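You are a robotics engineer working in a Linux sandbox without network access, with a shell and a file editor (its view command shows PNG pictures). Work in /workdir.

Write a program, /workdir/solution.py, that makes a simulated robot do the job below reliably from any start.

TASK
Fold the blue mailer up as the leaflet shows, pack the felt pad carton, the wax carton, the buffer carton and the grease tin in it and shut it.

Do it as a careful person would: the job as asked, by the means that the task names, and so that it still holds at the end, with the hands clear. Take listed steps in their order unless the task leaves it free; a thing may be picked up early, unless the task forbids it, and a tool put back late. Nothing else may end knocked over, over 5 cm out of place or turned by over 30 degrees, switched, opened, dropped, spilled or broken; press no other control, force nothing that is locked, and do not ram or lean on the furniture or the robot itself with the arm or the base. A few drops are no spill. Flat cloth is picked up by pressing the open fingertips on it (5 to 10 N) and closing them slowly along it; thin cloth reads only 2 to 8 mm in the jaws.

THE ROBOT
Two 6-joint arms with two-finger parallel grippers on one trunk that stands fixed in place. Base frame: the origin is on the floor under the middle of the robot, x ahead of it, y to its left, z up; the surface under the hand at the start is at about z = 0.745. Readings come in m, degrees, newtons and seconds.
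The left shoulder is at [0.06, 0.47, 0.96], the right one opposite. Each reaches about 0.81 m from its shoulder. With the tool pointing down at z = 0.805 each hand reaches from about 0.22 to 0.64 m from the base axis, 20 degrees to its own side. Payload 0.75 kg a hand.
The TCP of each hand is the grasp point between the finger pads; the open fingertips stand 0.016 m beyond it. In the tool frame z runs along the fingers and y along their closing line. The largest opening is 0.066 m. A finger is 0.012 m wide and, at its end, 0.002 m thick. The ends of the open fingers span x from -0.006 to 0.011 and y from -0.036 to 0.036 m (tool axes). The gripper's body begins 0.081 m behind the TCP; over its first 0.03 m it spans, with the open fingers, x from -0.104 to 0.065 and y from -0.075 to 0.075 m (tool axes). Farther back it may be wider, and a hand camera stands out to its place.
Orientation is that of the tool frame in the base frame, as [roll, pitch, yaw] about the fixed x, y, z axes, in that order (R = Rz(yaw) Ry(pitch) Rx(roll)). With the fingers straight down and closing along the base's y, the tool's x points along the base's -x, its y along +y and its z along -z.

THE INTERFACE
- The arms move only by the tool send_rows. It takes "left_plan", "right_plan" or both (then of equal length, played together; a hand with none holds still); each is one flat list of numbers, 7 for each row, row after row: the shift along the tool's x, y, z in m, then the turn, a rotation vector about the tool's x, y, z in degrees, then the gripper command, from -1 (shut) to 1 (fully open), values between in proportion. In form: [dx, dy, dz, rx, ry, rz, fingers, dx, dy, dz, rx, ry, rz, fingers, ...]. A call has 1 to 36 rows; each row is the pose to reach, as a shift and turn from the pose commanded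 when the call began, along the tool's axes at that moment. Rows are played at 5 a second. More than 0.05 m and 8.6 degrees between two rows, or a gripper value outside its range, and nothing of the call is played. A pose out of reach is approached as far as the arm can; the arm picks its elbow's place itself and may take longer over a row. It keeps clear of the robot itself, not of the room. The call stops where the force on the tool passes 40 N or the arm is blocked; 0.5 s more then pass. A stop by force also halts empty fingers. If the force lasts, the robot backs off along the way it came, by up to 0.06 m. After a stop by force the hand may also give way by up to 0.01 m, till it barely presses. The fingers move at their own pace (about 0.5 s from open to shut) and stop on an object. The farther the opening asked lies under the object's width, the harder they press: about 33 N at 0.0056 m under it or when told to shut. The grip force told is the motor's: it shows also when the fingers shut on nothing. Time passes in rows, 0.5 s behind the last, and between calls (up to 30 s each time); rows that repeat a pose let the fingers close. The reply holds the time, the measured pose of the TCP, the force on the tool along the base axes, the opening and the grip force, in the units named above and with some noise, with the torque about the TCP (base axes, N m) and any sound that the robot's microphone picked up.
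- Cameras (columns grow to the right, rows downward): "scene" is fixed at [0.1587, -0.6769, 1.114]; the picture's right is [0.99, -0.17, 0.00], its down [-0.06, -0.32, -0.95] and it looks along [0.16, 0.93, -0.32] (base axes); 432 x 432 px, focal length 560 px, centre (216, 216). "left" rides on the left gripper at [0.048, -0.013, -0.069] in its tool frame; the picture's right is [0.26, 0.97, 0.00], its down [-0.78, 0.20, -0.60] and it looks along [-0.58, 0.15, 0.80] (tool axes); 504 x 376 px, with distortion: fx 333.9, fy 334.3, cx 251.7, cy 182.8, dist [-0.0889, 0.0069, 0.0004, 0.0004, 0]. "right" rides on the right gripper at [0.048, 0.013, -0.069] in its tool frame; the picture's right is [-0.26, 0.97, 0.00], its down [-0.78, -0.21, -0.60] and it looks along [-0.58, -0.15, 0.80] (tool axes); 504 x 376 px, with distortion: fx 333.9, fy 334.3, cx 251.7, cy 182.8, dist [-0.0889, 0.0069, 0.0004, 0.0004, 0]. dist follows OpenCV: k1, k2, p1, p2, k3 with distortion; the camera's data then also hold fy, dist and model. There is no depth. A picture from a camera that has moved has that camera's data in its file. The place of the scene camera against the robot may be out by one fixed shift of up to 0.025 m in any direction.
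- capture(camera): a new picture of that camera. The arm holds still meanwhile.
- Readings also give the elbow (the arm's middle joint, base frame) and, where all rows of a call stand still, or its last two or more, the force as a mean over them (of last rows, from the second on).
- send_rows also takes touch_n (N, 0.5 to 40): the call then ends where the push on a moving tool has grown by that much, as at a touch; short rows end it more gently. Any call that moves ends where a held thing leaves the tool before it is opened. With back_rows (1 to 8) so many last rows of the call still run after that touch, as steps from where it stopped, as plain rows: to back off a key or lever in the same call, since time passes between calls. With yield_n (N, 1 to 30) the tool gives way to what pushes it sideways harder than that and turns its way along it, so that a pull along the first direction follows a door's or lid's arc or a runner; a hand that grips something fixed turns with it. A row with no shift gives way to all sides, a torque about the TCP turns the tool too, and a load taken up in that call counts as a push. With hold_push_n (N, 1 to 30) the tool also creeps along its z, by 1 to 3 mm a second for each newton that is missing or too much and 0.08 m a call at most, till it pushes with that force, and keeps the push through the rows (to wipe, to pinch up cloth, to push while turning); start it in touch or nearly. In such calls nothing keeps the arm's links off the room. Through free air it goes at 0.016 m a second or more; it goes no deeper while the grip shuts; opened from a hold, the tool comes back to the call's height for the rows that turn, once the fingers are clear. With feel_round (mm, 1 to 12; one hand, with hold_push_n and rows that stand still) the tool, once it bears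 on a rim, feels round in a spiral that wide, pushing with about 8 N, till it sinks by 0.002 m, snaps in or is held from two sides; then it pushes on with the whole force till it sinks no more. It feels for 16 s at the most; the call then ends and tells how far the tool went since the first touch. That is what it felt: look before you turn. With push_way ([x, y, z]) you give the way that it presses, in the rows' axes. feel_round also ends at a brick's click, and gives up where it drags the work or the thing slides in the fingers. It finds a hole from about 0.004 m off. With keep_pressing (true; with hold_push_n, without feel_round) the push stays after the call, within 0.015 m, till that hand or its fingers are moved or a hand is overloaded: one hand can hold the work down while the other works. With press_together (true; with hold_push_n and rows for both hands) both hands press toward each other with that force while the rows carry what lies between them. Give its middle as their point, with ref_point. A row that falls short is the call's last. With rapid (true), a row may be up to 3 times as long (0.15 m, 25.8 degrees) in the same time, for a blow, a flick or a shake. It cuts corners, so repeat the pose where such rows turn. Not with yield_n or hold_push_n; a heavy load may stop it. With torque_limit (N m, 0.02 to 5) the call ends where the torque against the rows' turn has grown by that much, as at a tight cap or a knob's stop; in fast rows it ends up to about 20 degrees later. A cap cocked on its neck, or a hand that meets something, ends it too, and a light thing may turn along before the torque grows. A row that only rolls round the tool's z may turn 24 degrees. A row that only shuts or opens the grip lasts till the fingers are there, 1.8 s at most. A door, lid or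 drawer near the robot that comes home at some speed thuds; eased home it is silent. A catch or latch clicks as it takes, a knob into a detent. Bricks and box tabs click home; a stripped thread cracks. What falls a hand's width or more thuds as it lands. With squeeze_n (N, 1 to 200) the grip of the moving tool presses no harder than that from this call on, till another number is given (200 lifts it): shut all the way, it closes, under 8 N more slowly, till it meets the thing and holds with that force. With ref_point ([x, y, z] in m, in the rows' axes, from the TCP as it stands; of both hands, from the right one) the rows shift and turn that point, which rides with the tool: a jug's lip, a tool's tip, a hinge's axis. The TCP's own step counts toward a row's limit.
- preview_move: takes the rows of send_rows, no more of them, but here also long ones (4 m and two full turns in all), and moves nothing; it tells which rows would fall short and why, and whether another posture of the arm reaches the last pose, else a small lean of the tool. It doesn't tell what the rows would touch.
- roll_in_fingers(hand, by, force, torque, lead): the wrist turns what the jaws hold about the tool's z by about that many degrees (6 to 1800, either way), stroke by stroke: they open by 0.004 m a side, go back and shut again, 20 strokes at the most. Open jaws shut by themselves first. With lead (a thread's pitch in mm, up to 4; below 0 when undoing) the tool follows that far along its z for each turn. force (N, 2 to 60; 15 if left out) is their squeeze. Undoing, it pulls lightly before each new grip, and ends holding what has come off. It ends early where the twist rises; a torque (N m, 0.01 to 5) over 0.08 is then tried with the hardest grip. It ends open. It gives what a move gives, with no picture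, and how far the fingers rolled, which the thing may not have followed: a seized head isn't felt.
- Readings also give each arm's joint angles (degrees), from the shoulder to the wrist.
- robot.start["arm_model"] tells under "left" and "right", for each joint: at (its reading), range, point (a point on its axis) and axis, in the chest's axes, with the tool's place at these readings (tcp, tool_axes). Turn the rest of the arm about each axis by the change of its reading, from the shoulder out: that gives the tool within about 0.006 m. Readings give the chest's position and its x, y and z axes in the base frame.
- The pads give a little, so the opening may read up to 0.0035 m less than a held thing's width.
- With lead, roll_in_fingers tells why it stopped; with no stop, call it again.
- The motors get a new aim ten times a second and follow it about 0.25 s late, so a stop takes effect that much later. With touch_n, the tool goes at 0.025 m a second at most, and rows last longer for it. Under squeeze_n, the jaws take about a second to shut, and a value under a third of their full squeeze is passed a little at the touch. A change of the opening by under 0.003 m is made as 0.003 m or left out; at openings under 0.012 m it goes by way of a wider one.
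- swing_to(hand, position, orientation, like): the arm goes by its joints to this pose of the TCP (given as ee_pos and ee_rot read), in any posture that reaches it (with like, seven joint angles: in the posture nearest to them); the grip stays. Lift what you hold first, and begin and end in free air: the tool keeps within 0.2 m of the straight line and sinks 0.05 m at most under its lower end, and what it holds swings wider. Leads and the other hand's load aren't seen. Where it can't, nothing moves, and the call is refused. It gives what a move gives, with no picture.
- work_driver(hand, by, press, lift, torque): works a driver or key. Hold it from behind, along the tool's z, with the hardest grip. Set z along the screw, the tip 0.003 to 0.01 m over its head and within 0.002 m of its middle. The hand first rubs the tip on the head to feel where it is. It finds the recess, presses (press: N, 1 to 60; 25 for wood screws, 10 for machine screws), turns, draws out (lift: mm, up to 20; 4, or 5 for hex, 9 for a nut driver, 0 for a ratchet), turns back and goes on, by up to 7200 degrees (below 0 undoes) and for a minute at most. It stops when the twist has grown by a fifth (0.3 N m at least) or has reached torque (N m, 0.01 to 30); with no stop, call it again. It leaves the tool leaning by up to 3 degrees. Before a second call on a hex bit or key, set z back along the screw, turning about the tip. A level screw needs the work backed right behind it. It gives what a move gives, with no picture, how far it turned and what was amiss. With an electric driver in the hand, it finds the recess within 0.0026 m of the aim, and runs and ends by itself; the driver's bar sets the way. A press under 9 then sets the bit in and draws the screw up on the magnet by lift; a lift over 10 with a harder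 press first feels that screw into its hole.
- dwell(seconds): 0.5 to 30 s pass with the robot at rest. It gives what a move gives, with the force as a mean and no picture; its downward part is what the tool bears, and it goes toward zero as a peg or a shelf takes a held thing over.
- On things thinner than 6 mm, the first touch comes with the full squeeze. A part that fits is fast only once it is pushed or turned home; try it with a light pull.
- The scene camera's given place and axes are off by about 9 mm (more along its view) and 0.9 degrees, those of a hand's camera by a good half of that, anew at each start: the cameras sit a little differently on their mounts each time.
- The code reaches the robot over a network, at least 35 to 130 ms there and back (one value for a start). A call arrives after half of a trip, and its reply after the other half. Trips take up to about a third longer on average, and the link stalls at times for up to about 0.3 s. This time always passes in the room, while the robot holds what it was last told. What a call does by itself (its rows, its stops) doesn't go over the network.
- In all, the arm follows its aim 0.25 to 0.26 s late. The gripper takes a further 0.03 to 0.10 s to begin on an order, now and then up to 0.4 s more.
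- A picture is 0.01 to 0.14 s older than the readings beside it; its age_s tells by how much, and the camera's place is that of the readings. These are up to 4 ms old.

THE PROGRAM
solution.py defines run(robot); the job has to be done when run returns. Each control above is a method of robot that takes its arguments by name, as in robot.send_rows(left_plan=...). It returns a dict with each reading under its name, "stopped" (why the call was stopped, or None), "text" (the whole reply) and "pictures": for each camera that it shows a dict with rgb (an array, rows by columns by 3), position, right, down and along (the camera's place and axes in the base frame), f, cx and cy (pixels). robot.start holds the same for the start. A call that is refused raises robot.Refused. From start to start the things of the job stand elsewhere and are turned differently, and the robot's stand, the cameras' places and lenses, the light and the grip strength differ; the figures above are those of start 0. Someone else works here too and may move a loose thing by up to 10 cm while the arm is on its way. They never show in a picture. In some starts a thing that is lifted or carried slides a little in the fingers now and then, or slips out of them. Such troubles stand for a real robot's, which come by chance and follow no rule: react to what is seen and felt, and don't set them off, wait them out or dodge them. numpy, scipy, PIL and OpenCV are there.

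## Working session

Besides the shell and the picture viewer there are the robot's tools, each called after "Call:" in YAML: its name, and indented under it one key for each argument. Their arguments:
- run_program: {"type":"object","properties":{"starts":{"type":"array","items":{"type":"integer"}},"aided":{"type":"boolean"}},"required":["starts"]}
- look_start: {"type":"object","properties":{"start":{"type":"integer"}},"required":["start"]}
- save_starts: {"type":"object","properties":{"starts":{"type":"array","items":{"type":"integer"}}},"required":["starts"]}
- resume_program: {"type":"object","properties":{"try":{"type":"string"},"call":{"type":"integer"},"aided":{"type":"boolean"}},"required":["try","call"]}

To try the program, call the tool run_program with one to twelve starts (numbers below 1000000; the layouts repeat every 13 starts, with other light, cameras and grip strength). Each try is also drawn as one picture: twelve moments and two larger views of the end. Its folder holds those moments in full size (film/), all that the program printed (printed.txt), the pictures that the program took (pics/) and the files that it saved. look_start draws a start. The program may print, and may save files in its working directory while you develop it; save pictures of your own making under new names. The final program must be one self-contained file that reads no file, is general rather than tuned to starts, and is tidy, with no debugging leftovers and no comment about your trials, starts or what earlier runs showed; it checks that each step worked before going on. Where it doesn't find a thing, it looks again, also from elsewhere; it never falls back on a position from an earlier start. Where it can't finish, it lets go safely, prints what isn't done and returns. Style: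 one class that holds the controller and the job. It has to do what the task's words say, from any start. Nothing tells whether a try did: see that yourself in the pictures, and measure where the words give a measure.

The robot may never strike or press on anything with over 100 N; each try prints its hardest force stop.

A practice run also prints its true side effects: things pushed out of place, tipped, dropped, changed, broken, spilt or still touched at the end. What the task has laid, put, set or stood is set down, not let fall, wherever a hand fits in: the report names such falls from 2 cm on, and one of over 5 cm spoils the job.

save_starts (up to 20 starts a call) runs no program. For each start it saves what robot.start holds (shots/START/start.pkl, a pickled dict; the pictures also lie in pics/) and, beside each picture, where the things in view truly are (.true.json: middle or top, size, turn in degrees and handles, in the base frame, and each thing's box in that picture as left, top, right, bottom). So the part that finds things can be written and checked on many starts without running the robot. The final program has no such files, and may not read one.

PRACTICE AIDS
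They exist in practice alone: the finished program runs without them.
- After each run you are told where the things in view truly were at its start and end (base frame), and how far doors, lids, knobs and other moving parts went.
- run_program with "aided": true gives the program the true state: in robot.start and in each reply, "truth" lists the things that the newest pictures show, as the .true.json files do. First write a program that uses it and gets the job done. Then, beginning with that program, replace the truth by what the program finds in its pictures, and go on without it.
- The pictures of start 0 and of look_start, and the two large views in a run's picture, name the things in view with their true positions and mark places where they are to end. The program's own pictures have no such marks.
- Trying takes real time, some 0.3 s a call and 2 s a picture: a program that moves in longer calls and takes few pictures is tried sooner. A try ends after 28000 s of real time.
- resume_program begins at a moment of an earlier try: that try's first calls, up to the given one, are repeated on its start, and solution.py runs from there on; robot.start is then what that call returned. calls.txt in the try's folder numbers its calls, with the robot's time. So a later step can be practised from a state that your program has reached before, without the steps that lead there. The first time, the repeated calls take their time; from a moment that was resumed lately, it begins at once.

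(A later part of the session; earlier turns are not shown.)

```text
truly, parts that move: blue mailer front wall turns from 90 (shut) to 0 (open) degrees: 0 at the start, 0 to 148.2 on the way, 89.2 at the end; blue mailer right front ear turns from 90 (shut) to 0 (open) degrees: -0 at the start, -9.8 to 172 on the way, 89.6 at the end; blue mailer right outer wall turns from 90 (shut) to 0 (open) degrees: 0 at the start, 0 to 90.4 on the way, 89.6 at the end; blue mailer left front ear turns from 90 (shut) to 0 (open) degrees: -0 at the start, -32.4 to 161.4 on the way, 89.5 at the end; blue mailer right wall top turns from 90 (shut) to 0 (open) degrees: 0 at the start, 0 to 105.9 on the way, 80.8 at the end; blue mailer right inner wall turns from 90 (shut) to 0 (open) degrees: 0 at the start, -0.5 to 112.2 on the way, 98.5 at the end; blue mailer left outer wall turns from 90 (shut) to 0 (open) degrees: 0 at the start, 0 to 90.4 on the way, 89.6 at the end; blue mailer back wall turns from 90 (shut) to 0 (open) degrees: -0 at the start, -0 to 146.2 on the way, 91.2 at the end
The mailer is folded, packed and shut.

start 132: the program ran to its end; ended at 1679 s after 937 calls; force stops 1, the hardest at 40 N; side effects: none; picture: runs/138_start132/film.png
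truly, at the start (base frame, m): blue mailer middle [0.316, 0.228, 0.746], turned -72.0 degrees; felt pad carton middle [0.39, -0.311, 0.763], turned -180.0 degrees; blue mailer inside top [0.32, 0.23, 0.748], turned -72.0 degrees; wax carton middle [0.39, -0.243, 0.763], turned -180.0 degrees; buffer carton middle [0.39, -0.177, 0.763], turned -180.0 degrees; grease tin middle [0.348, -0.107, 0.763], turned -180.0 degrees; blue mailer right back ear middle [0.444, 0.137, 0.746], turned to 0.0 degrees (shut 90.0, open 0.0); blue mailer right outer wall middle [0.359, 0.099, 0.746], turned to 0.0 degrees (shut 90.0, open 0.0); blue mailer back wall middle [0.405, 0.258, 0.746], turned to -0.0 degrees (shut 90.0, open 0.0); blue mailer right wall top middle [0.37, 0.065, 0.746], turned to 0.0 degrees (shut 90.0, open 0.0); spares board middle [0.39, -0.213, 0.749], turned -180.0 degrees; blue mailer right inner wall middle [0.381, 0.032, 0.746], turned to 0.0 degrees (shut 90.0, open 0.0); blue mailer right front ear middle [0.268, 0.078, 0.746], turned to -0.0 degrees (shut 90.0, open 0.0); blue mailer front wall middle [0.227, 0.199, 0.746], turned to 0.0 degrees (shut 90.0, open 0.0); blue mailer right lid wing middle [0.53, 0.177, 0.746], turned to 0.0 degrees (shut 90.0, open 0.0); blue mailer lid middle [0.493, 0.287, 0.746], turned to -0.0 degrees (shut 90.0, open 0.0)
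truly, at the end (base frame, m): blue mailer left wall top middle [0.45, 0.183, 0.812], turned to 82.9 degrees (shut 90.0, open 0.0); blue mailer left lid wing middle [0.448, 0.174, 0.785], turned to 92.9 degrees (shut 90.0, open 0.0); blue mailer left outer wall middle [0.452, 0.186, 0.779], turned to 89.6 degrees (shut 90.0, open 0.0); blue mailer left inner wall middle [0.449, 0.18, 0.78], turned to 96.4 degrees (shut 90.0, open 0.0); blue mailer right wall top middle [0.378, -0.004, 0.812], turned to 80.3 degrees (shut 90.0, open 0.0); blue mailer lid middle [0.414, 0.09, 0.809], turned to 91.1 degrees (shut 90.0, open 0.0); blue mailer right lid wing middle [0.383, 0.008, 0.785], turned to 99.8 degrees (shut 90.0, open 0.0); blue mailer front wall middle [0.356, 0.112, 0.779], turned to 89.3 degrees (shut 90.0, open 0.0); blue mailer tuck flap middle [0.359, 0.111, 0.778], turned to 88.5 degrees (shut 90.0, open 0.0); blue mailer right outer wall middle [0.377, -0.007, 0.779], turned to 89.7 degrees (shut 90.0, open 0.0); blue mailer right inner wall middle [0.379, 0.0, 0.781], turned to 99.3 degrees (shut 90.0, open 0.0); blue mailer back wall middle [0.471, 0.068, 0.779], turned to 91.1 degrees (shut 90.0, open 0.0); spares board middle [0.397, -0.209, 0.749], turned -180.0 degrees; mailer leaflet middle [0.804, 0.239, 0.878], turned -81.0 degrees
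truly, parts that move: blue mailer right back ear turns from 90 (shut) to 0 (open) degrees: 0 at the start, -9.3 to 144.9 on the way, 89.6 at the end; blue mailer right outer wall turns from 90 (shut) to 0 (open) degrees: 0 at the start, 0 to 90.4 on the way, 89.7 at the end; blue mailer back wall turns from 90 (shut) to 0 (open) degrees: -0 at the start, -0 to 147.1 on the way, 91.1 at the end; blue mailer right wall top turns from 90 (shut) to 0 (open) degrees: 0 at the start, 0 to 102.1 on the way, 80.3 at the end; blue mailer right inner wall turns from 90 (shut) to 0 (open) degrees: 0 at the start, -0.1 to 118.9 on the way, 99.3 at the end; blue mailer right front ear turns from 90 (shut) to 0 (open) degrees: -0 at the start, -9.8 to 167.8 on the way, 89.6 at the end; blue mailer front wall turns from 90 (shut) to 0 (open) degrees: 0 at the start, 0 to 148.3 on the way, 89.3 at the end; blue mailer right lid wing turns from 90 (shut) to 0 (open) degrees: 0 at the start, 0 to 172 on the way, 99.8 at the end
sliding: the left arm was stopped: stopped in row 5 (left hand): the force on the tool passed its limit at 40 N (the readings are from after the stop); the commanded pose is now the measured one
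The mailer is folded, packed and shut.

start 133: the program ran to its end; ended at 1579 s after 890 calls; force stops 0; side effects: none; picture: runs/138_start133/film.png
truly, at the start (base frame, m): blue mailer middle [0.377, 0.241, 0.746], turned -101.0 degrees; felt pad carton middle [0.452, -0.258, 0.763], turned -140.0 degrees; blue mailer inside top [0.381, 0.24, 0.748], turned -101.0 degrees; wax carton middle [0.408, -0.206, 0.763], turned -140.0 degrees; buffer carton middle [0.366, -0.156, 0.763], turned -140.0 degrees; grease tin middle [0.288, -0.129, 0.763], turned -140.0 degrees; blue mailer right outer wall middle [0.35, 0.107, 0.746], turned to 0.0 degrees (shut 90.0, open 0.0); blue mailer right front ear middle [0.261, 0.134, 0.746], turned to -0.0 degrees (shut 90.0, open 0.0); blue mailer right wall top middle [0.343, 0.072, 0.746], turned to 0.0 degrees (shut 90.0, open 0.0); blue mailer right inner wall middle [0.336, 0.038, 0.746], turned to 0.0 degrees (shut 90.0, open 0.0); blue mailer front wall middle [0.285, 0.259, 0.746], turned to 0.0 degrees (shut 90.0, open 0.0); spares board middle [0.389, -0.183, 0.749], turned -140.0 degrees; blue mailer right back ear middle [0.442, 0.097, 0.746], turned to 0.0 degrees (shut 90.0, open 0.0); blue mailer back wall middle [0.469, 0.222, 0.746], turned to -0.0 degrees (shut 90.0, open 0.0); blue mailer right lid wing middle [0.537, 0.09, 0.746], turned to 0.0 degrees (shut 90.0, open 0.0); blue mailer left front ear middle [0.311, 0.384, 0.746], turned to -0.0 degrees (shut 90.0, open 0.0)
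truly, at the end (base frame, m): blue mailer left wall top middle [0.441, 0.235, 0.812], turned to 81.0 degrees (shut 90.0, open 0.0); blue mailer left lid wing middle [0.438, 0.225, 0.785], turned to 94.3 degrees (shut 90.0, open 0.0); blue mailer left outer wall middle [0.442, 0.238, 0.779], turned to 89.6 degrees (shut 90.0, open 0.0); blue mailer left inner wall middle [0.44, 0.231, 0.781], turned to 98.3 degrees (shut 90.0, open 0.0); blue mailer right wall top middle [0.375, 0.045, 0.812], turned to 81.0 degrees (shut 90.0, open 0.0); blue mailer lid middle [0.409, 0.14, 0.809], turned to 91.2 degrees (shut 90.0, open 0.0); blue mailer right lid wing middle [0.379, 0.054, 0.785], turned to 93.4 degrees (shut 90.0, open 0.0); blue mailer right outer wall middle [0.374, 0.042, 0.779], turned to 89.7 degrees (shut 90.0, open 0.0); blue mailer right inner wall middle [0.377, 0.049, 0.781], turned to 98.7 degrees (shut 90.0, open 0.0); blue mailer front wall middle [0.35, 0.16, 0.779], turned to 89.4 degrees (shut 90.0, open 0.0); blue mailer tuck flap middle [0.353, 0.159, 0.778], turned to 88.4 degrees (shut 90.0, open 0.0); blue mailer back wall middle [0.466, 0.12, 0.779], turned to 91.0 degrees (shut 90.0, open 0.0); spares board middle [0.394, -0.169, 0.749], turned -138.0 degrees; mailer leaflet middle [0.803, 0.247, 0.878], turned -88.0 degrees
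truly, parts that move: blue mailer right outer wall turns from 90 (shut) to 0 (open) degrees: 0 at the start, 0 to 90.4 on the way, 89.7 at the end; blue mailer right front ear turns from 90 (shut) to 0 (open) degrees: -0 at the start, -9.6 to 172 on the way, 89.6 at the end; blue mailer right wall top turns from 90 (shut) to 0 (open) degrees: 0 at the start, -0.2 to 102 on the way, 81 at the end; blue mailer right inner wall turns from 90 (shut) to 0 (open) degrees: 0 at the start, -0.2 to 120.9 on the way, 98.7 at the end; blue mailer front wall turns from 90 (shut) to 0 (open) degrees: 0 at the start, 0 to 148.2 on the way, 89.4 at the end; blue mailer right back ear turns from 90 (shut) to 0 (open) degrees: 0 at the start, -9.8 to 144.2 on the way, 89.6 at the end; blue mailer back wall turns from 90 (shut) to 0 (open) degrees: -0 at the start, -0 to 147.7 on the way, 91 at the end; blue mailer right lid wing turns from 90 (shut) to 0 (open) degrees: 0 at the start, 0 to 172 on the way, 93.4 at the end
The mailer is folded, packed and shut.

start 134: the program ran to its end; ended at 1491 s after 832 calls; force stops 0; side effects: none; picture: runs/138_start134/film.png
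truly, at the start (base frame, m): blue mailer middle [0.386, 0.152, 0.746], turned -84.0 degrees; felt pad carton middle [0.424, -0.345, 0.763], turned -169.0 degrees; blue mailer inside top [0.39, 0.152, 0.748], turned -84.0 degrees; wax carton middle [0.41, -0.278, 0.763], turned -169.0 degrees; buffer carton middle [0.398, -0.213, 0.763], turned -169.0 degrees; grease tin middle [0.343, -0.153, 0.763], turned -169.0 degrees; spares board middle [0.405, -0.249, 0.749], turned -169.0 degrees; blue mailer right outer wall middle [0.399, 0.016, 0.746], turned to 0.0 degrees (shut 90.0, open 0.0); blue mailer right front ear middle [0.306, 0.016, 0.746], turned to -0.0 degrees (shut 90.0, open 0.0); blue mailer right inner wall middle [0.406, -0.054, 0.746], turned to 0.0 degrees (shut 90.0, open 0.0); blue mailer right wall top middle [0.402, -0.019, 0.746], turned to 0.0 degrees (shut 90.0, open 0.0); blue mailer front wall middle [0.292, 0.143, 0.746], turned to 0.0 degrees (shut 90.0, open 0.0); blue mailer right back ear middle [0.49, 0.034, 0.746], turned to 0.0 degrees (shut 90.0, open 0.0); blue mailer back wall middle [0.479, 0.161, 0.746], turned to -0.0 degrees (shut 90.0, open 0.0); blue mailer right lid wing middle [0.583, 0.054, 0.746], turned to 0.0 degrees (shut 90.0, open 0.0); blue mailer left front ear middle [0.281, 0.27, 0.746], turned to -0.0 degrees (shut 90.0, open 0.0)
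truly, at the end (base frame, m): blue mailer left wall top middle [0.448, 0.154, 0.812], turned to 81.9 degrees (shut 90.0, open 0.0); blue mailer right wall top middle [0.38, -0.034, 0.812], turned to 79.7 degrees (shut 90.0, open 0.0); blue mailer left lid wing middle [0.445, 0.145, 0.785], turned to 92.7 degrees (shut 90.0, open 0.0); blue mailer left outer wall middle [0.449, 0.158, 0.779], turned to 89.6 degrees (shut 90.0, open 0.0); blue mailer left inner wall middle [0.447, 0.151, 0.78], turned to 97.4 degrees (shut 90.0, open 0.0); blue mailer right lid wing middle [0.384, -0.025, 0.785], turned to 92.7 degrees (shut 90.0, open 0.0); blue mailer right inner wall middle [0.381, -0.031, 0.781], turned to 100.4 degrees (shut 90.0, open 0.0); blue mailer right outer wall middle [0.379, -0.037, 0.779], turned to 89.7 degrees (shut 90.0, open 0.0); blue mailer lid middle [0.414, 0.06, 0.809], turned to 91.0 degrees (shut 90.0, open 0.0); blue mailer front wall middle [0.356, 0.081, 0.779], turned to 89.2 degrees (shut 90.0, open 0.0); blue mailer tuck flap middle [0.358, 0.08, 0.778], turned to 88.6 degrees (shut 90.0, open 0.0); blue mailer back wall middle [0.471, 0.04, 0.779], turned to 91.2 degrees (shut 90.0, open 0.0); spares board middle [0.405, -0.249, 0.749], turned -169.0 degrees; mailer leaflet middle [0.858, 0.184, 0.878], turned -89.0 degrees
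truly, parts that move: blue mailer right outer wall turns from 90 (shut) to 0 (open) degrees: 0 at the start, 0 to 90.4 on the way, 89.7 at the end; blue mailer right front ear turns from 90 (shut) to 0 (open) degrees: -0 at the start, -9.6 to 170.5 on the way, 89.6 at the end; blue mailer right inner wall turns from 90 (shut) to 0 (open) degrees: 0 at the start, 0 to 120.5 on the way, 100.4 at the end; blue mailer right wall top turns from 90 (shut) to 0 (open) degrees: 0 at the start, -0.1 to 98.6 on the way, 79.7 at the end; blue mailer front wall turns from 90 (shut) to 0 (open) degrees: 0 at the start, 0 to 148.2 on the way, 89.2 at the end; blue mailer right back ear turns from 90 (shut) to 0 (open) degrees: 0 at the start, -8.6 to 147.8 on the way, 89.6 at the end; blue mailer back wall turns from 90 (shut) to 0 (open) degrees: -0 at the start, -0 to 146.7 on the way, 91.2 at the end; blue mailer right lid wing turns from 90 (shut) to 0 (open) degrees: 0 at the start, -1.6 to 172 on the way, 92.7 at the end
The mailer is folded, packed and shut.

start 135: the program ran to its end; ended at 1568 s after 911 calls; force stops 0; side effects: none; picture: runs/138_start135/film.png
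truly, at the start (base frame, m): blue mailer middle [0.372, 0.346, 0.746], turned -95.0 degrees; felt pad carton middle [0.607, -0.103, 0.763], turned -69.0 degrees; blue mailer inside top [0.376, 0.346, 0.748], turned -95.0 degrees; wax carton middle [0.543, -0.127, 0.763], turned -69.0 degrees; buffer carton middle [0.481, -0.151, 0.763], turned -69.0 degrees; grease tin middle [0.431, -0.215, 0.763], turned -69.0 degrees; blue mailer right outer wall middle [0.36, 0.211, 0.746], turned to 0.0 degrees (shut 90.0, open 0.0); blue mailer right wall top middle [0.357, 0.175, 0.746], turned to 0.0 degrees (shut 90.0, open 0.0); blue mailer right inner wall middle [0.354, 0.14, 0.746], turned to 0.0 degrees (shut 90.0, open 0.0); blue mailer right back ear middle [0.453, 0.211, 0.746], turned to 0.0 degrees (shut 90.0, open 0.0); blue mailer right front ear middle [0.268, 0.227, 0.746], turned to -0.0 degrees (shut 90.0, open 0.0); spares board middle [0.515, -0.138, 0.749], turned -69.0 degrees; blue mailer back wall middle [0.466, 0.338, 0.746], turned to -0.0 degrees (shut 90.0, open 0.0); blue mailer right lid wing middle [0.548, 0.214, 0.746], turned to 0.0 degrees (shut 90.0, open 0.0); blue mailer front wall middle [0.279, 0.354, 0.746], turned to 0.0 degrees (shut 90.0, open 0.0); blue mailer lid middle [0.558, 0.33, 0.746], turned to -0.0 degrees (shut 90.0, open 0.0)
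truly, at the end (base frame, m): blue mailer left wall top middle [0.447, 0.249, 0.812], turned to 80.8 degrees (shut 90.0, open 0.0); blue mailer left lid wing middle [0.444, 0.241, 0.785], turned to 92.3 degrees (shut 90.0, open 0.0); blue mailer left outer wall middle [0.448, 0.253, 0.779], turned to 89.6 degrees (shut 90.0, open 0.0); blue mailer left inner wall middle [0.446, 0.246, 0.781], turned to 98.5 degrees (shut 90.0, open 0.0); blue mailer lid middle [0.415, 0.155, 0.809], turned to 91.1 degrees (shut 90.0, open 0.0); blue mailer right wall top middle [0.382, 0.06, 0.812], turned to 79.9 degrees (shut 90.0, open 0.0); blue mailer front wall middle [0.356, 0.175, 0.779], turned to 89.3 degrees (shut 90.0, open 0.0); blue mailer tuck flap middle [0.359, 0.174, 0.778], turned to 88.5 degrees (shut 90.0, open 0.0); blue mailer right lid wing middle [0.385, 0.069, 0.785], turned to 92.8 degrees (shut 90.0, open 0.0); blue mailer right outer wall middle [0.38, 0.057, 0.779], turned to 89.7 degrees (shut 90.0, open 0.0); blue mailer right inner wall middle [0.383, 0.063, 0.781], turned to 100.1 degrees (shut 90.0, open 0.0); blue mailer back wall middle [0.472, 0.135, 0.779], turned to 91.1 degrees (shut 90.0, open 0.0); spares board middle [0.527, -0.133, 0.749], turned -72.0 degrees; mailer leaflet middle [0.806, 0.259, 0.878], turned -89.0 degrees
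truly, parts that move: blue mailer right outer wall turns from 90 (shut) to 0 (open) degrees: 0 at the start, 0 to 90.4 on the way, 89.7 at the end; blue mailer right wall top turns from 90 (shut) to 0 (open) degrees: 0 at the start, 0 to 110.4 on the way, 79.9 at the end; blue mailer right inner wall turns from 90 (shut) to 0 (open) degrees: 0 at the start, 0 to 120.1 on the way, 100.1 at the end; blue mailer right back ear turns from 90 (shut) to 0 (open) degrees: 0 at the start, -7.8 to 145.3 on the way, 89.6 at the end; blue mailer right front ear turns from 90 (shut) to 0 (open) degrees: -0 at the start, -8.9 to 166.5 on the way, 89.6 at the end; blue mailer back wall turns from 90 (shut) to 0 (open) degrees: -0 at the start, -0 to 145.9 on the way, 91.1 at the end; blue mailer right lid wing turns from 90 (shut) to 0 (open) degrees: 0 at the start, 0 to 172 on the way, 92.8 at the end; blue mailer front wall turns from 90 (shut) to 0 (open) degrees: 0 at the start, 0 to 147.8 on the way, 89.3 at the end
The mailer is folded, packed and shut.

start 136: the program ran to its end; ended at 1667 s after 988 calls; force stops 1, the hardest at 40 N; side effects: none; picture: runs/138_start136/film.png
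truly, at the start (base frame, m): blue mailer middle [0.36, 0.341, 0.746], turned -64.0 degrees; felt pad carton middle [0.549, -0.035, 0.763], turned -101.0 degrees; blue mailer inside top [0.364, 0.343, 0.748], turned -64.0 degrees; wax carton middle [0.483, -0.021, 0.763], turned -101.0 degrees; buffer carton middle [0.418, -0.008, 0.763], turned -101.0 degrees; grease tin middle [0.341, -0.036, 0.763], turned -101.0 degrees; spares board middle [0.453, -0.015, 0.749], turned -101.0 degrees; blue mailer back wall middle [0.444, 0.383, 0.746], turned to -0.0 degrees (shut 90.0, open 0.0); blue mailer front wall middle [0.276, 0.3, 0.746], turned to 0.0 degrees (shut 90.0, open 0.0); blue mailer right outer wall middle [0.421, 0.22, 0.746], turned to 0.0 degrees (shut 90.0, open 0.0); blue mailer left outer wall middle [0.299, 0.463, 0.746], turned to 0.0 degrees (shut 90.0, open 0.0); blue mailer right back ear middle [0.5, 0.269, 0.746], turned to 0.0 degrees (shut 90.0, open 0.0); blue mailer right front ear middle [0.334, 0.186, 0.746], turned to -0.0 degrees (shut 90.0, open 0.0); blue mailer right wall top middle [0.437, 0.188, 0.746], turned to 0.0 degrees (shut 90.0, open 0.0); blue mailer left back ear middle [0.386, 0.497, 0.746], turned to 0.0 degrees (shut 90.0, open 0.0); blue mailer left front ear middle [0.22, 0.414, 0.746], turned to -0.0 degrees (shut 90.0, open 0.0)
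truly, at the end (base frame, m): blue mailer left wall top middle [0.448, 0.362, 0.812], turned to 83.4 degrees (shut 90.0, open 0.0); blue mailer left lid wing middle [0.445, 0.353, 0.785], turned to 92.8 degrees (shut 90.0, open 0.0); blue mailer left outer wall middle [0.449, 0.365, 0.779], turned to 89.6 degrees (shut 90.0, open 0.0); blue mailer left inner wall middle [0.446, 0.359, 0.78], turned to 95.9 degrees (shut 90.0, open 0.0); blue mailer right wall top middle [0.384, 0.172, 0.812], turned to 79.1 degrees (shut 90.0, open 0.0); blue mailer lid middle [0.416, 0.267, 0.809], turned to 91.2 degrees (shut 90.0, open 0.0); blue mailer right lid wing middle [0.387, 0.181, 0.785], turned to 93.0 degrees (shut 90.0, open 0.0); blue mailer front wall middle [0.357, 0.287, 0.779], turned to 89.3 degrees (shut 90.0, open 0.0); blue mailer tuck flap middle [0.36, 0.286, 0.778], turned to 88.4 degrees (shut 90.0, open 0.0); blue mailer right outer wall middle [0.383, 0.169, 0.779], turned to 89.7 degrees (shut 90.0, open 0.0); blue mailer right inner wall middle [0.385, 0.176, 0.781], turned to 100.2 degrees (shut 90.0, open 0.0); blue mailer back wall middle [0.473, 0.248, 0.779], turned to 91.0 degrees (shut 90.0, open 0.0); spares board middle [0.448, 0.001, 0.749], turned -101.0 degrees; mailer leaflet middle [0.807, 0.334, 0.878], turned -90.0 degrees
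truly, parts that move: blue mailer back wall turns from 90 (shut) to 0 (open) degrees: -0 at the start, -0 to 147.7 on the way, 91 at the end; blue mailer front wall turns from 90 (shut) to 0 (open) degrees: 0 at the start, 0 to 148 on the way, 89.3 at the end; blue mailer right outer wall turns from 90 (shut) to 0 (open) degrees: 0 at the start, 0 to 90.4 on the way, 89.7 at the end; blue mailer left outer wall turns from 90 (shut) to 0 (open) degrees: 0 at the start, 0 to 90.4 on the way, 89.6 at the end; blue mailer right back ear turns from 90 (shut) to 0 (open) degrees: 0 at the start, -9.8 to 145.2 on the way, 89.6 at the end; blue mailer right front ear turns from 90 (shut) to 0 (open) degrees: -0 at the start, -9.2 to 170 on the way, 89.6 at the end; blue mailer right wall top turns from 90 (shut) to 0 (open) degrees: 0 at the start, 0 to 92.8 on the way, 79.1 at the end; blue mailer left back ear turns from 90 (shut) to 0 (open) degrees: 0 at the start, -31.6 to 160 on the way, 89.5 at the end
back wall up: the left arm was stopped: stopped in row 3 (right hand): the force on the tool passed its limit at 40 N (the readings are from after the stop); the commanded pose is now the measured one
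The mailer is folded, packed and shut.

start 137: the program ran to its end; ended at 1646 s after 918 calls; force stops 0; side effects: none; picture: runs/138_start137/film.png
truly, at the start (base frame, m): blue mailer middle [0.34, 0.239, 0.746], turned -85.0 degrees; felt pad carton middle [0.499, -0.268, 0.763], turned -147.0 degrees; blue mailer inside top [0.344, 0.239, 0.748], turned -85.0 degrees; wax carton middle [0.462, -0.211, 0.763], turned -147.0 degrees; buffer carton middle [0.425, -0.156, 0.763], turned -147.0 degrees; grease tin middle [0.352, -0.12, 0.763], turned -147.0 degrees; spares board middle [0.445, -0.186, 0.749], turned -147.0 degrees; blue mailer right outer wall middle [0.352, 0.104, 0.746], turned to 0.0 degrees (shut 90.0, open 0.0); blue mailer right wall top middle [0.355, 0.068, 0.746], turned to 0.0 degrees (shut 90.0, open 0.0); blue mailer right front ear middle [0.259, 0.104, 0.746], turned to -0.0 degrees (shut 90.0, open 0.0); blue mailer right inner wall middle [0.358, 0.033, 0.746], turned to 0.0 degrees (shut 90.0, open 0.0); blue mailer right back ear middle [0.444, 0.12, 0.746], turned to 0.0 degrees (shut 90.0, open 0.0); blue mailer front wall middle [0.247, 0.231, 0.746], turned to 0.0 degrees (shut 90.0, open 0.0); blue mailer back wall middle [0.434, 0.247, 0.746], turned to -0.0 degrees (shut 90.0, open 0.0); blue mailer right lid wing middle [0.537, 0.14, 0.746], turned to 0.0 degrees (shut 90.0, open 0.0); blue mailer lid middle [0.526, 0.255, 0.746], turned to -0.0 degrees (shut 90.0, open 0.0)
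truly, at the end (base frame, m): blue mailer left wall top middle [0.449, 0.233, 0.812], turned to 81.8 degrees (shut 90.0, open 0.0); blue mailer left lid wing middle [0.446, 0.224, 0.785], turned to 92.8 degrees (shut 90.0, open 0.0); blue mailer left outer wall middle [0.45, 0.236, 0.779], turned to 89.6 degrees (shut 90.0, open 0.0); blue mailer left inner wall middle [0.448, 0.229, 0.78], turned to 97.5 degrees (shut 90.0, open 0.0); blue mailer right wall top middle [0.38, 0.045, 0.812], turned to 80.0 degrees (shut 90.0, open 0.0); blue mailer lid middle [0.415, 0.138, 0.809], turned to 91.1 degrees (shut 90.0, open 0.0); blue mailer right lid wing middle [0.384, 0.053, 0.785], turned to 92.5 degrees (shut 90.0, open 0.0); blue mailer right outer wall middle [0.379, 0.041, 0.779], turned to 89.7 degrees (shut 90.0, open 0.0); blue mailer right inner wall middle [0.381, 0.048, 0.781], turned to 99.9 degrees (shut 90.0, open 0.0); blue mailer back wall middle [0.472, 0.118, 0.779], turned to 91.1 degrees (shut 90.0, open 0.0); blue mailer front wall middle [0.356, 0.16, 0.779], turned to 89.3 degrees (shut 90.0, open 0.0); blue mailer tuck flap middle [0.359, 0.159, 0.778], turned to 88.5 degrees (shut 90.0, open 0.0); mailer leaflet middle [0.757, 0.308, 0.878], turned -82.0 degrees; spares board middle [0.45, -0.181, 0.749], turned -143.0 degrees
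truly, parts that move: blue mailer right outer wall turns from 90 (shut) to 0 (open) degrees: 0 at the start, 0 to 90.4 on the way, 89.7 at the end; blue mailer right wall top turns from 90 (shut) to 0 (open) degrees: 0 at the start, -0.2 to 109 on the way, 80 at the end; blue mailer right front ear turns from 90 (shut) to 0 (open) degrees: -0 at the start, -9.5 to 172 on the way, 89.6 at the end; blue mailer right inner wall turns from 90 (shut) to 0 (open) degrees: 0 at the start, -0.9 to 119.8 on the way, 99.9 at the end; blue mailer right back ear turns from 90 (shut) to 0 (open) degrees: 0 at the start, -9.5 to 147.5 on the way, 89.6 at the end; blue mailer front wall turns from 90 (shut) to 0 (open) degrees: 0 at the start, 0 to 148.1 on the way, 89.3 at the end; blue mailer back wall turns from 90 (shut) to 0 (open) degrees: -0 at the start, -0 to 147.4 on the way, 91.1 at the end; blue mailer right lid wing turns from 90 (shut) to 0 (open) degrees: 0 at the start, 0 to 172 on the way, 92.5 at the end
The mailer is folded, packed and shut.

start 138: the program ran to its end; ended at 1562 s after 911 calls; force stops 0; side effects: none; picture: runs/138_start138/film.png
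truly, at the start (base frame, m): blue mailer middle [0.322, 0.092, 0.746], turned -75.0 degrees; felt pad carton middle [0.477, -0.218, 0.763], turned -23.0 degrees; blue mailer inside top [0.326, 0.093, 0.748], turned -75.0 degrees; wax carton middle [0.451, -0.28, 0.763], turned -23.0 degrees; buffer carton middle [0.425, -0.341, 0.763], turned -23.0 degrees; grease tin middle [0.436, -0.422, 0.763], turned -23.0 degrees; blue mailer back wall middle [0.413, 0.116, 0.746], turned to -0.0 degrees (shut 90.0, open 0.0); blue mailer right outer wall middle [0.357, -0.039, 0.746], turned to 0.0 degrees (shut 90.0, open 0.0); blue mailer right back ear middle [0.444, -0.007, 0.746], turned to 0.0 degrees (shut 90.0, open 0.0); blue mailer front wall middle [0.231, 0.068, 0.746], turned to 0.0 degrees (shut 90.0, open 0.0); blue mailer right wall top middle [0.366, -0.074, 0.746], turned to 0.0 degrees (shut 90.0, open 0.0); blue mailer right front ear middle [0.265, -0.055, 0.746], turned to -0.0 degrees (shut 90.0, open 0.0); blue mailer right inner wall middle [0.375, -0.108, 0.746], turned to 0.0 degrees (shut 90.0, open 0.0); blue mailer lid middle [0.502, 0.14, 0.746], turned to -0.0 degrees (shut 90.0, open 0.0); blue mailer left outer wall middle [0.287, 0.224, 0.746], turned to 0.0 degrees (shut 90.0, open 0.0); blue mailer right lid wing middle [0.533, 0.028, 0.746], turned to 0.0 degrees (shut 90.0, open 0.0)
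truly, at the end (base frame, m): blue mailer left wall top middle [0.437, 0.163, 0.812], turned to 81.5 degrees (shut 90.0, open 0.0); blue mailer right wall top middle [0.376, -0.028, 0.812], turned to 80.9 degrees (shut 90.0, open 0.0); blue mailer left lid wing middle [0.435, 0.154, 0.785], turned to 92.9 degrees (shut 90.0, open 0.0); blue mailer left outer wall middle [0.438, 0.166, 0.779], turned to 89.6 degrees (shut 90.0, open 0.0); blue mailer left inner wall middle [0.436, 0.16, 0.781], turned to 97.8 degrees (shut 90.0, open 0.0); blue mailer right lid wing middle [0.379, -0.019, 0.785], turned to 92.7 degrees (shut 90.0, open 0.0); blue mailer right inner wall middle [0.377, -0.024, 0.781], turned to 98.4 degrees (shut 90.0, open 0.0); blue mailer right outer wall middle [0.375, -0.031, 0.779], turned to 89.6 degrees (shut 90.0, open 0.0); blue mailer lid middle [0.407, 0.068, 0.809], turned to 91.0 degrees (shut 90.0, open 0.0); blue mailer front wall middle [0.348, 0.087, 0.779], turned to 89.2 degrees (shut 90.0, open 0.0); blue mailer tuck flap middle [0.351, 0.086, 0.778], turned to 88.6 degrees (shut 90.0, open 0.0); blue mailer back wall middle [0.465, 0.049, 0.779], turned to 91.2 degrees (shut 90.0, open 0.0); spares board middle [0.439, -0.308, 0.749], turned -23.0 degrees; mailer leaflet middle [0.807, 0.089, 0.878], turned -90.0 degrees
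truly, parts that move: blue mailer back wall turns from 90 (shut) to 0 (open) degrees: -0 at the start, -0 to 147.1 on the way, 91.2 at the end; blue mailer right outer wall turns from 90 (shut) to 0 (open) degrees: 0 at the start, 0 to 90.4 on the way, 89.6 at the end; blue mailer right back ear turns from 90 (shut) to 0 (open) degrees: 0 at the start, -9 to 144.1 on the way, 89.6 at the end; blue mailer front wall turns from 90 (shut) to 0 (open) degrees: 0 at the start, 0 to 148.6 on the way, 89.2 at the end; blue mailer right wall top turns from 90 (shut) to 0 (open) degrees: 0 at the start, 0 to 110.7 on the way, 80.9 at the end; blue mailer right front ear turns from 90 (shut) to 0 (open) degrees: -0 at the start, -9.9 to 168.2 on the way, 89.6 at the end; blue mailer right inner wall turns from 90 (shut) to 0 (open) degrees: 0 at the start, -0.6 to 117.4 on the way, 98.4 at the end; blue mailer lid turns from 90 (shut) to 0 (open) degrees: -0 at the start, -4 to 91.1 on the way, 91 at the end
grease tin packed: not found: grease tin
The mailer is folded, packed and shut.

start 140: the program crashed; ended at 0 s after 2 calls; force stops 0; side effects: none; picture: runs/138_start140/film.png
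truly, at the start (base frame, m): blue mailer middle [0.286, 0.108, 0.746], turned -69.0 degrees; felt pad carton middle [0.571, -0.287, 0.763], turned -109.0 degrees; blue mailer inside top [0.29, 0.109, 0.748], turned -69.0 degrees; wax carton middle [0.507, -0.266, 0.763], turned -109.0 degrees; buffer carton middle [0.444, -0.245, 0.763], turned -109.0 degrees; grease tin middle [0.365, -0.262, 0.763], turned -109.0 degrees; spares board middle [0.479, -0.256, 0.749], turned -109.0 degrees; blue mailer right inner wall middle [0.36, -0.085, 0.746], turned to 0.0 degrees (shut 90.0, open 0.0); blue mailer right wall top middle [0.348, -0.053, 0.746], turned to 0.0 degrees (shut 90.0, open 0.0); blue mailer right outer wall middle [0.335, -0.019, 0.746], turned to 0.0 degrees (shut 90.0, open 0.0); blue mailer right front ear middle [0.245, -0.044, 0.746], turned to -0.0 degrees (shut 90.0, open 0.0); blue mailer front wall middle [0.199, 0.074, 0.746], turned to 0.0 degrees (shut 90.0, open 0.0); blue mailer right back ear middle [0.418, 0.022, 0.746], turned to 0.0 degrees (shut 90.0, open 0.0); blue mailer back wall middle [0.374, 0.142, 0.746], turned to -0.0 degrees (shut 90.0, open 0.0); blue mailer right lid wing middle [0.503, 0.067, 0.746], turned to 0.0 degrees (shut 90.0, open 0.0); blue mailer left outer wall middle [0.237, 0.235, 0.746], turned to 0.0 degrees (shut 90.0, open 0.0)
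truly, at the end (base frame, m): blue mailer middle [0.286, 0.108, 0.746], turned -69.0 degrees; felt pad carton middle [0.571, -0.287, 0.763], turned -109.0 degrees; blue mailer inside top [0.29, 0.109, 0.748], turned -69.0 degrees; wax carton middle [0.507, -0.266, 0.763], turned -109.0 degrees; buffer carton middle [0.444, -0.245, 0.763], turned -109.0 degrees; grease tin middle [0.365, -0.262, 0.763], turned -109.0 degrees; spares board middle [0.479, -0.256, 0.749], turned -109.0 degrees; blue mailer right inner wall middle [0.36, -0.085, 0.746], turned to 0.0 degrees (shut 90.0, open 0.0); blue mailer right wall top middle [0.348, -0.053, 0.746], turned to 0.0 degrees (shut 90.0, open 0.0); blue mailer right outer wall middle [0.335, -0.019, 0.746], turned to 0.0 degrees (shut 90.0, open 0.0); blue mailer right front ear middle [0.245, -0.044, 0.746], turned to -0.0 degrees (shut 90.0, open 0.0); blue mailer front wall middle [0.199, 0.074, 0.746], turned to 0.0 degrees (shut 90.0, open 0.0); blue mailer right back ear middle [0.418, 0.022, 0.746], turned to 0.0 degrees (shut 90.0, open 0.0); blue mailer back wall middle [0.374, 0.142, 0.746], turned to -0.0 degrees (shut 90.0, open 0.0); blue mailer right lid wing middle [0.503, 0.067, 0.746], turned to 0.0 degrees (shut 90.0, open 0.0); blue mailer left outer wall middle [0.237, 0.235, 0.746], turned to 0.0 degrees (shut 90.0, open 0.0)
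truly, parts that move: blue mailer right inner wall turns from 90 (shut) to 0 (open) degrees: 0 at the start, 0 to 0 on the way, 0 at the end; blue mailer right wall top turns from 90 (shut) to 0 (open) degrees: 0 at the start, 0 to 0 on the way, 0 at the end; blue mailer right outer wall turns from 90 (shut) to 0 (open) degrees: 0 at the start, 0 to 0 on the way, 0 at the end; blue mailer right front ear turns from 90 (shut) to 0 (open) degrees: -0 at the start, -0 to -0 on the way, -0 at the end; blue mailer front wall turns from 90 (shut) to 0 (open) degrees: 0 at the start, 0 to 0 on the way, 0 at the end; blue mailer right back ear turns from 90 (shut) to 0 (open) degrees: 0 at the start, 0 to 0 on the way, 0 at the end; blue mailer back wall turns from 90 (shut) to 0 (open) degrees: -0 at the start, -0 to -0 on the way, -0 at the end; blue mailer right lid wing turns from 90 (shut) to 0 (open) degrees: 0 at the start, 0 to 0 on the way, 0 at the end
Traceback (most recent call last):
  File "solution.py", line 1810, in run
    MailerPacker(robot).run()
    ~~~~~~~~~~~~~~~~~~~~~~~^^
  File "solution.py", line 1801, in run
    self.see_to(*step)
    ~~~~~~~~~~~^^^^^^^
  File "solution.py", line 1790, in see_to
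    self.attempt(what, work)
    ~~~~~~~~~~~~^^^^^^^^^^^^
  File "solution.py", line 1778, in attempt
    work(*arguments)
    ~~~~^^^^^^^^^^^^
  File "solution.py", line 1575, in look_round
    self.seek_blank()
    ~~~~~~~~~~~~~~~^^
  File "solution.py", line 1524, in seek_blank
    self.look_from("left", self.lookouts("left", spot, (380, 430)))
    ~~~~~~~~~~~~~~^^^^^^^^^^^^^^^^^^^^^^^^^^^^^^^^^^^^^^^^^^^^^^^^^
  File "solution.py", line 771, in look_from
    self.travel(hand, self.choose(hand, [stage])[0])
    ~~~~~~~~~~~^^^^^^^^^^^^^^^^^^^^^^^^^^^^^^^^^^^^^
  File "solution.py", line 527, in travel
    routes.append(self.find_route(hand, ends, opening, spread))
                  ~~~~~~~~~~~~~~~^^^^^^^^^^^^^^^^^^^^^^^^^^^^^
  File "solution.py", line 498, in find_route
    allowed, lacks, routes = np.r_[gap(ends) - 2, np.full(len(nodes) - 2, 45)], {}, []
                                   ~~~^^^^^^
  File "solution.py", line 483, in gap
    fingers, body, _ = self.room(hand, joints, max(opening, self.opening[hand]), clouds)
                       ~~~~~~~~~^^^^^^^^^^^^^^^^^^^^^^^^^^^^^^^^^^^^^^^^^^^^^^^^^^^^^^^^
  File "solution.py", line 276, in room
    body = np.minimum(body, cKDTree(np.vstack(clouds)).query(forearm)[0].min(0) - 45)
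                            ~~~~~~~~~~~~~~~~~~~~~~~~~~~~~~~~^^^^^^^^^
  File "scipy/spatial/_ckdtree.pyx", line 794, in scipy.spatial._ckdtree.cKDTree.query
ValueError: 'x' must be finite, check for nan or inf values

start 142: the program ran to its end; ended at 1635 s after 929 calls; force stops 0; side effects: none; picture: runs/138_start142/film.png
truly, at the start (base frame, m): blue mailer middle [0.431, 0.313, 0.746], turned -71.0 degrees; felt pad carton middle [0.464, -0.048, 0.763], turned 46.0 degrees; blue mailer inside top [0.435, 0.315, 0.748], turned -71.0 degrees; wax carton middle [0.513, -0.095, 0.763], turned 46.0 degrees; buffer carton middle [0.56, -0.141, 0.763], turned 46.0 degrees; grease tin middle [0.64, -0.159, 0.763], turned 46.0 degrees; spares board middle [0.534, -0.116, 0.749], turned 46.0 degrees; blue mailer front wall middle [0.342, 0.283, 0.746], turned to 0.0 degrees (shut 90.0, open 0.0); blue mailer right front ear middle [0.385, 0.163, 0.746], turned to -0.0 degrees (shut 90.0, open 0.0); blue mailer right outer wall middle [0.475, 0.185, 0.746], turned to 0.0 degrees (shut 90.0, open 0.0); blue mailer right wall top middle [0.487, 0.151, 0.746], turned to 0.0 degrees (shut 90.0, open 0.0); blue mailer right inner wall middle [0.499, 0.117, 0.746], turned to 0.0 degrees (shut 90.0, open 0.0); blue mailer left front ear middle [0.302, 0.404, 0.746], turned to -0.0 degrees (shut 90.0, open 0.0); blue mailer back wall middle [0.52, 0.344, 0.746], turned to -0.0 degrees (shut 90.0, open 0.0); blue mailer right back ear middle [0.56, 0.223, 0.746], turned to 0.0 degrees (shut 90.0, open 0.0); blue mailer left outer wall middle [0.387, 0.442, 0.746], turned to 0.0 degrees (shut 90.0, open 0.0)
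truly, at the end (base frame, m): blue mailer left wall top middle [0.441, 0.303, 0.812], turned to 81.7 degrees (shut 90.0, open 0.0); blue mailer left lid wing middle [0.438, 0.294, 0.785], turned to 92.9 degrees (shut 90.0, open 0.0); blue mailer left outer wall middle [0.442, 0.306, 0.779], turned to 89.6 degrees (shut 90.0, open 0.0); blue mailer left inner wall middle [0.44, 0.3, 0.78], turned to 97.6 degrees (shut 90.0, open 0.0); blue mailer right wall top middle [0.381, 0.112, 0.812], turned to 80.3 degrees (shut 90.0, open 0.0); blue mailer lid middle [0.411, 0.207, 0.809], turned to 91.1 degrees (shut 90.0, open 0.0); blue mailer right lid wing middle [0.385, 0.121, 0.785], turned to 93.3 degrees (shut 90.0, open 0.0); blue mailer right outer wall middle [0.38, 0.109, 0.779], turned to 89.7 degrees (shut 90.0, open 0.0); blue mailer right inner wall middle [0.382, 0.115, 0.781], turned to 99.0 degrees (shut 90.0, open 0.0); blue mailer front wall middle [0.352, 0.226, 0.779], turned to 89.3 degrees (shut 90.0, open 0.0); blue mailer tuck flap middle [0.355, 0.225, 0.778], turned to 88.5 degrees (shut 90.0, open 0.0); blue mailer back wall middle [0.469, 0.189, 0.779], turned to 91.1 degrees (shut 90.0, open 0.0); spares board middle [0.533, -0.116, 0.749], turned 55.0 degrees
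truly, parts that move: blue mailer front wall turns from 90 (shut) to 0 (open) degrees: 0 at the start, 0 to 148.7 on the way, 89.3 at the end; blue mailer right front ear turns from 90 (shut) to 0 (open) degrees: -0 at the start, -10.1 to 166.7 on the way, 89.6 at the end; blue mailer right outer wall turns from 90 (shut) to 0 (open) degrees: 0 at the start, 0 to 90.4 on the way, 89.7 at the end; blue mailer right wall top turns from 90 (shut) to 0 (open) degrees: 0 at the start, 0 to 92.6 on the way, 80.3 at the end; blue mailer right inner wall turns from 90 (shut) to 0 (open) degrees: 0 at the start, -0.1 to 120.9 on the way, 99 at the end; blue mailer left front ear turns from 90 (shut) to 0 (open) degrees: -0 at the start, -34 to 164.5 on the way, 89.5 at the end; blue mailer back wall turns from 90 (shut) to 0 (open) degrees: -0 at the start, -0 to 147.6 on the way, 91.1 at the end; blue mailer right back ear turns from 90 (shut) to 0 (open) degrees: 0 at the start, -9.5 to 147.9 on the way, 89.6 at the end
The mailer is folded, packed and shut.
```

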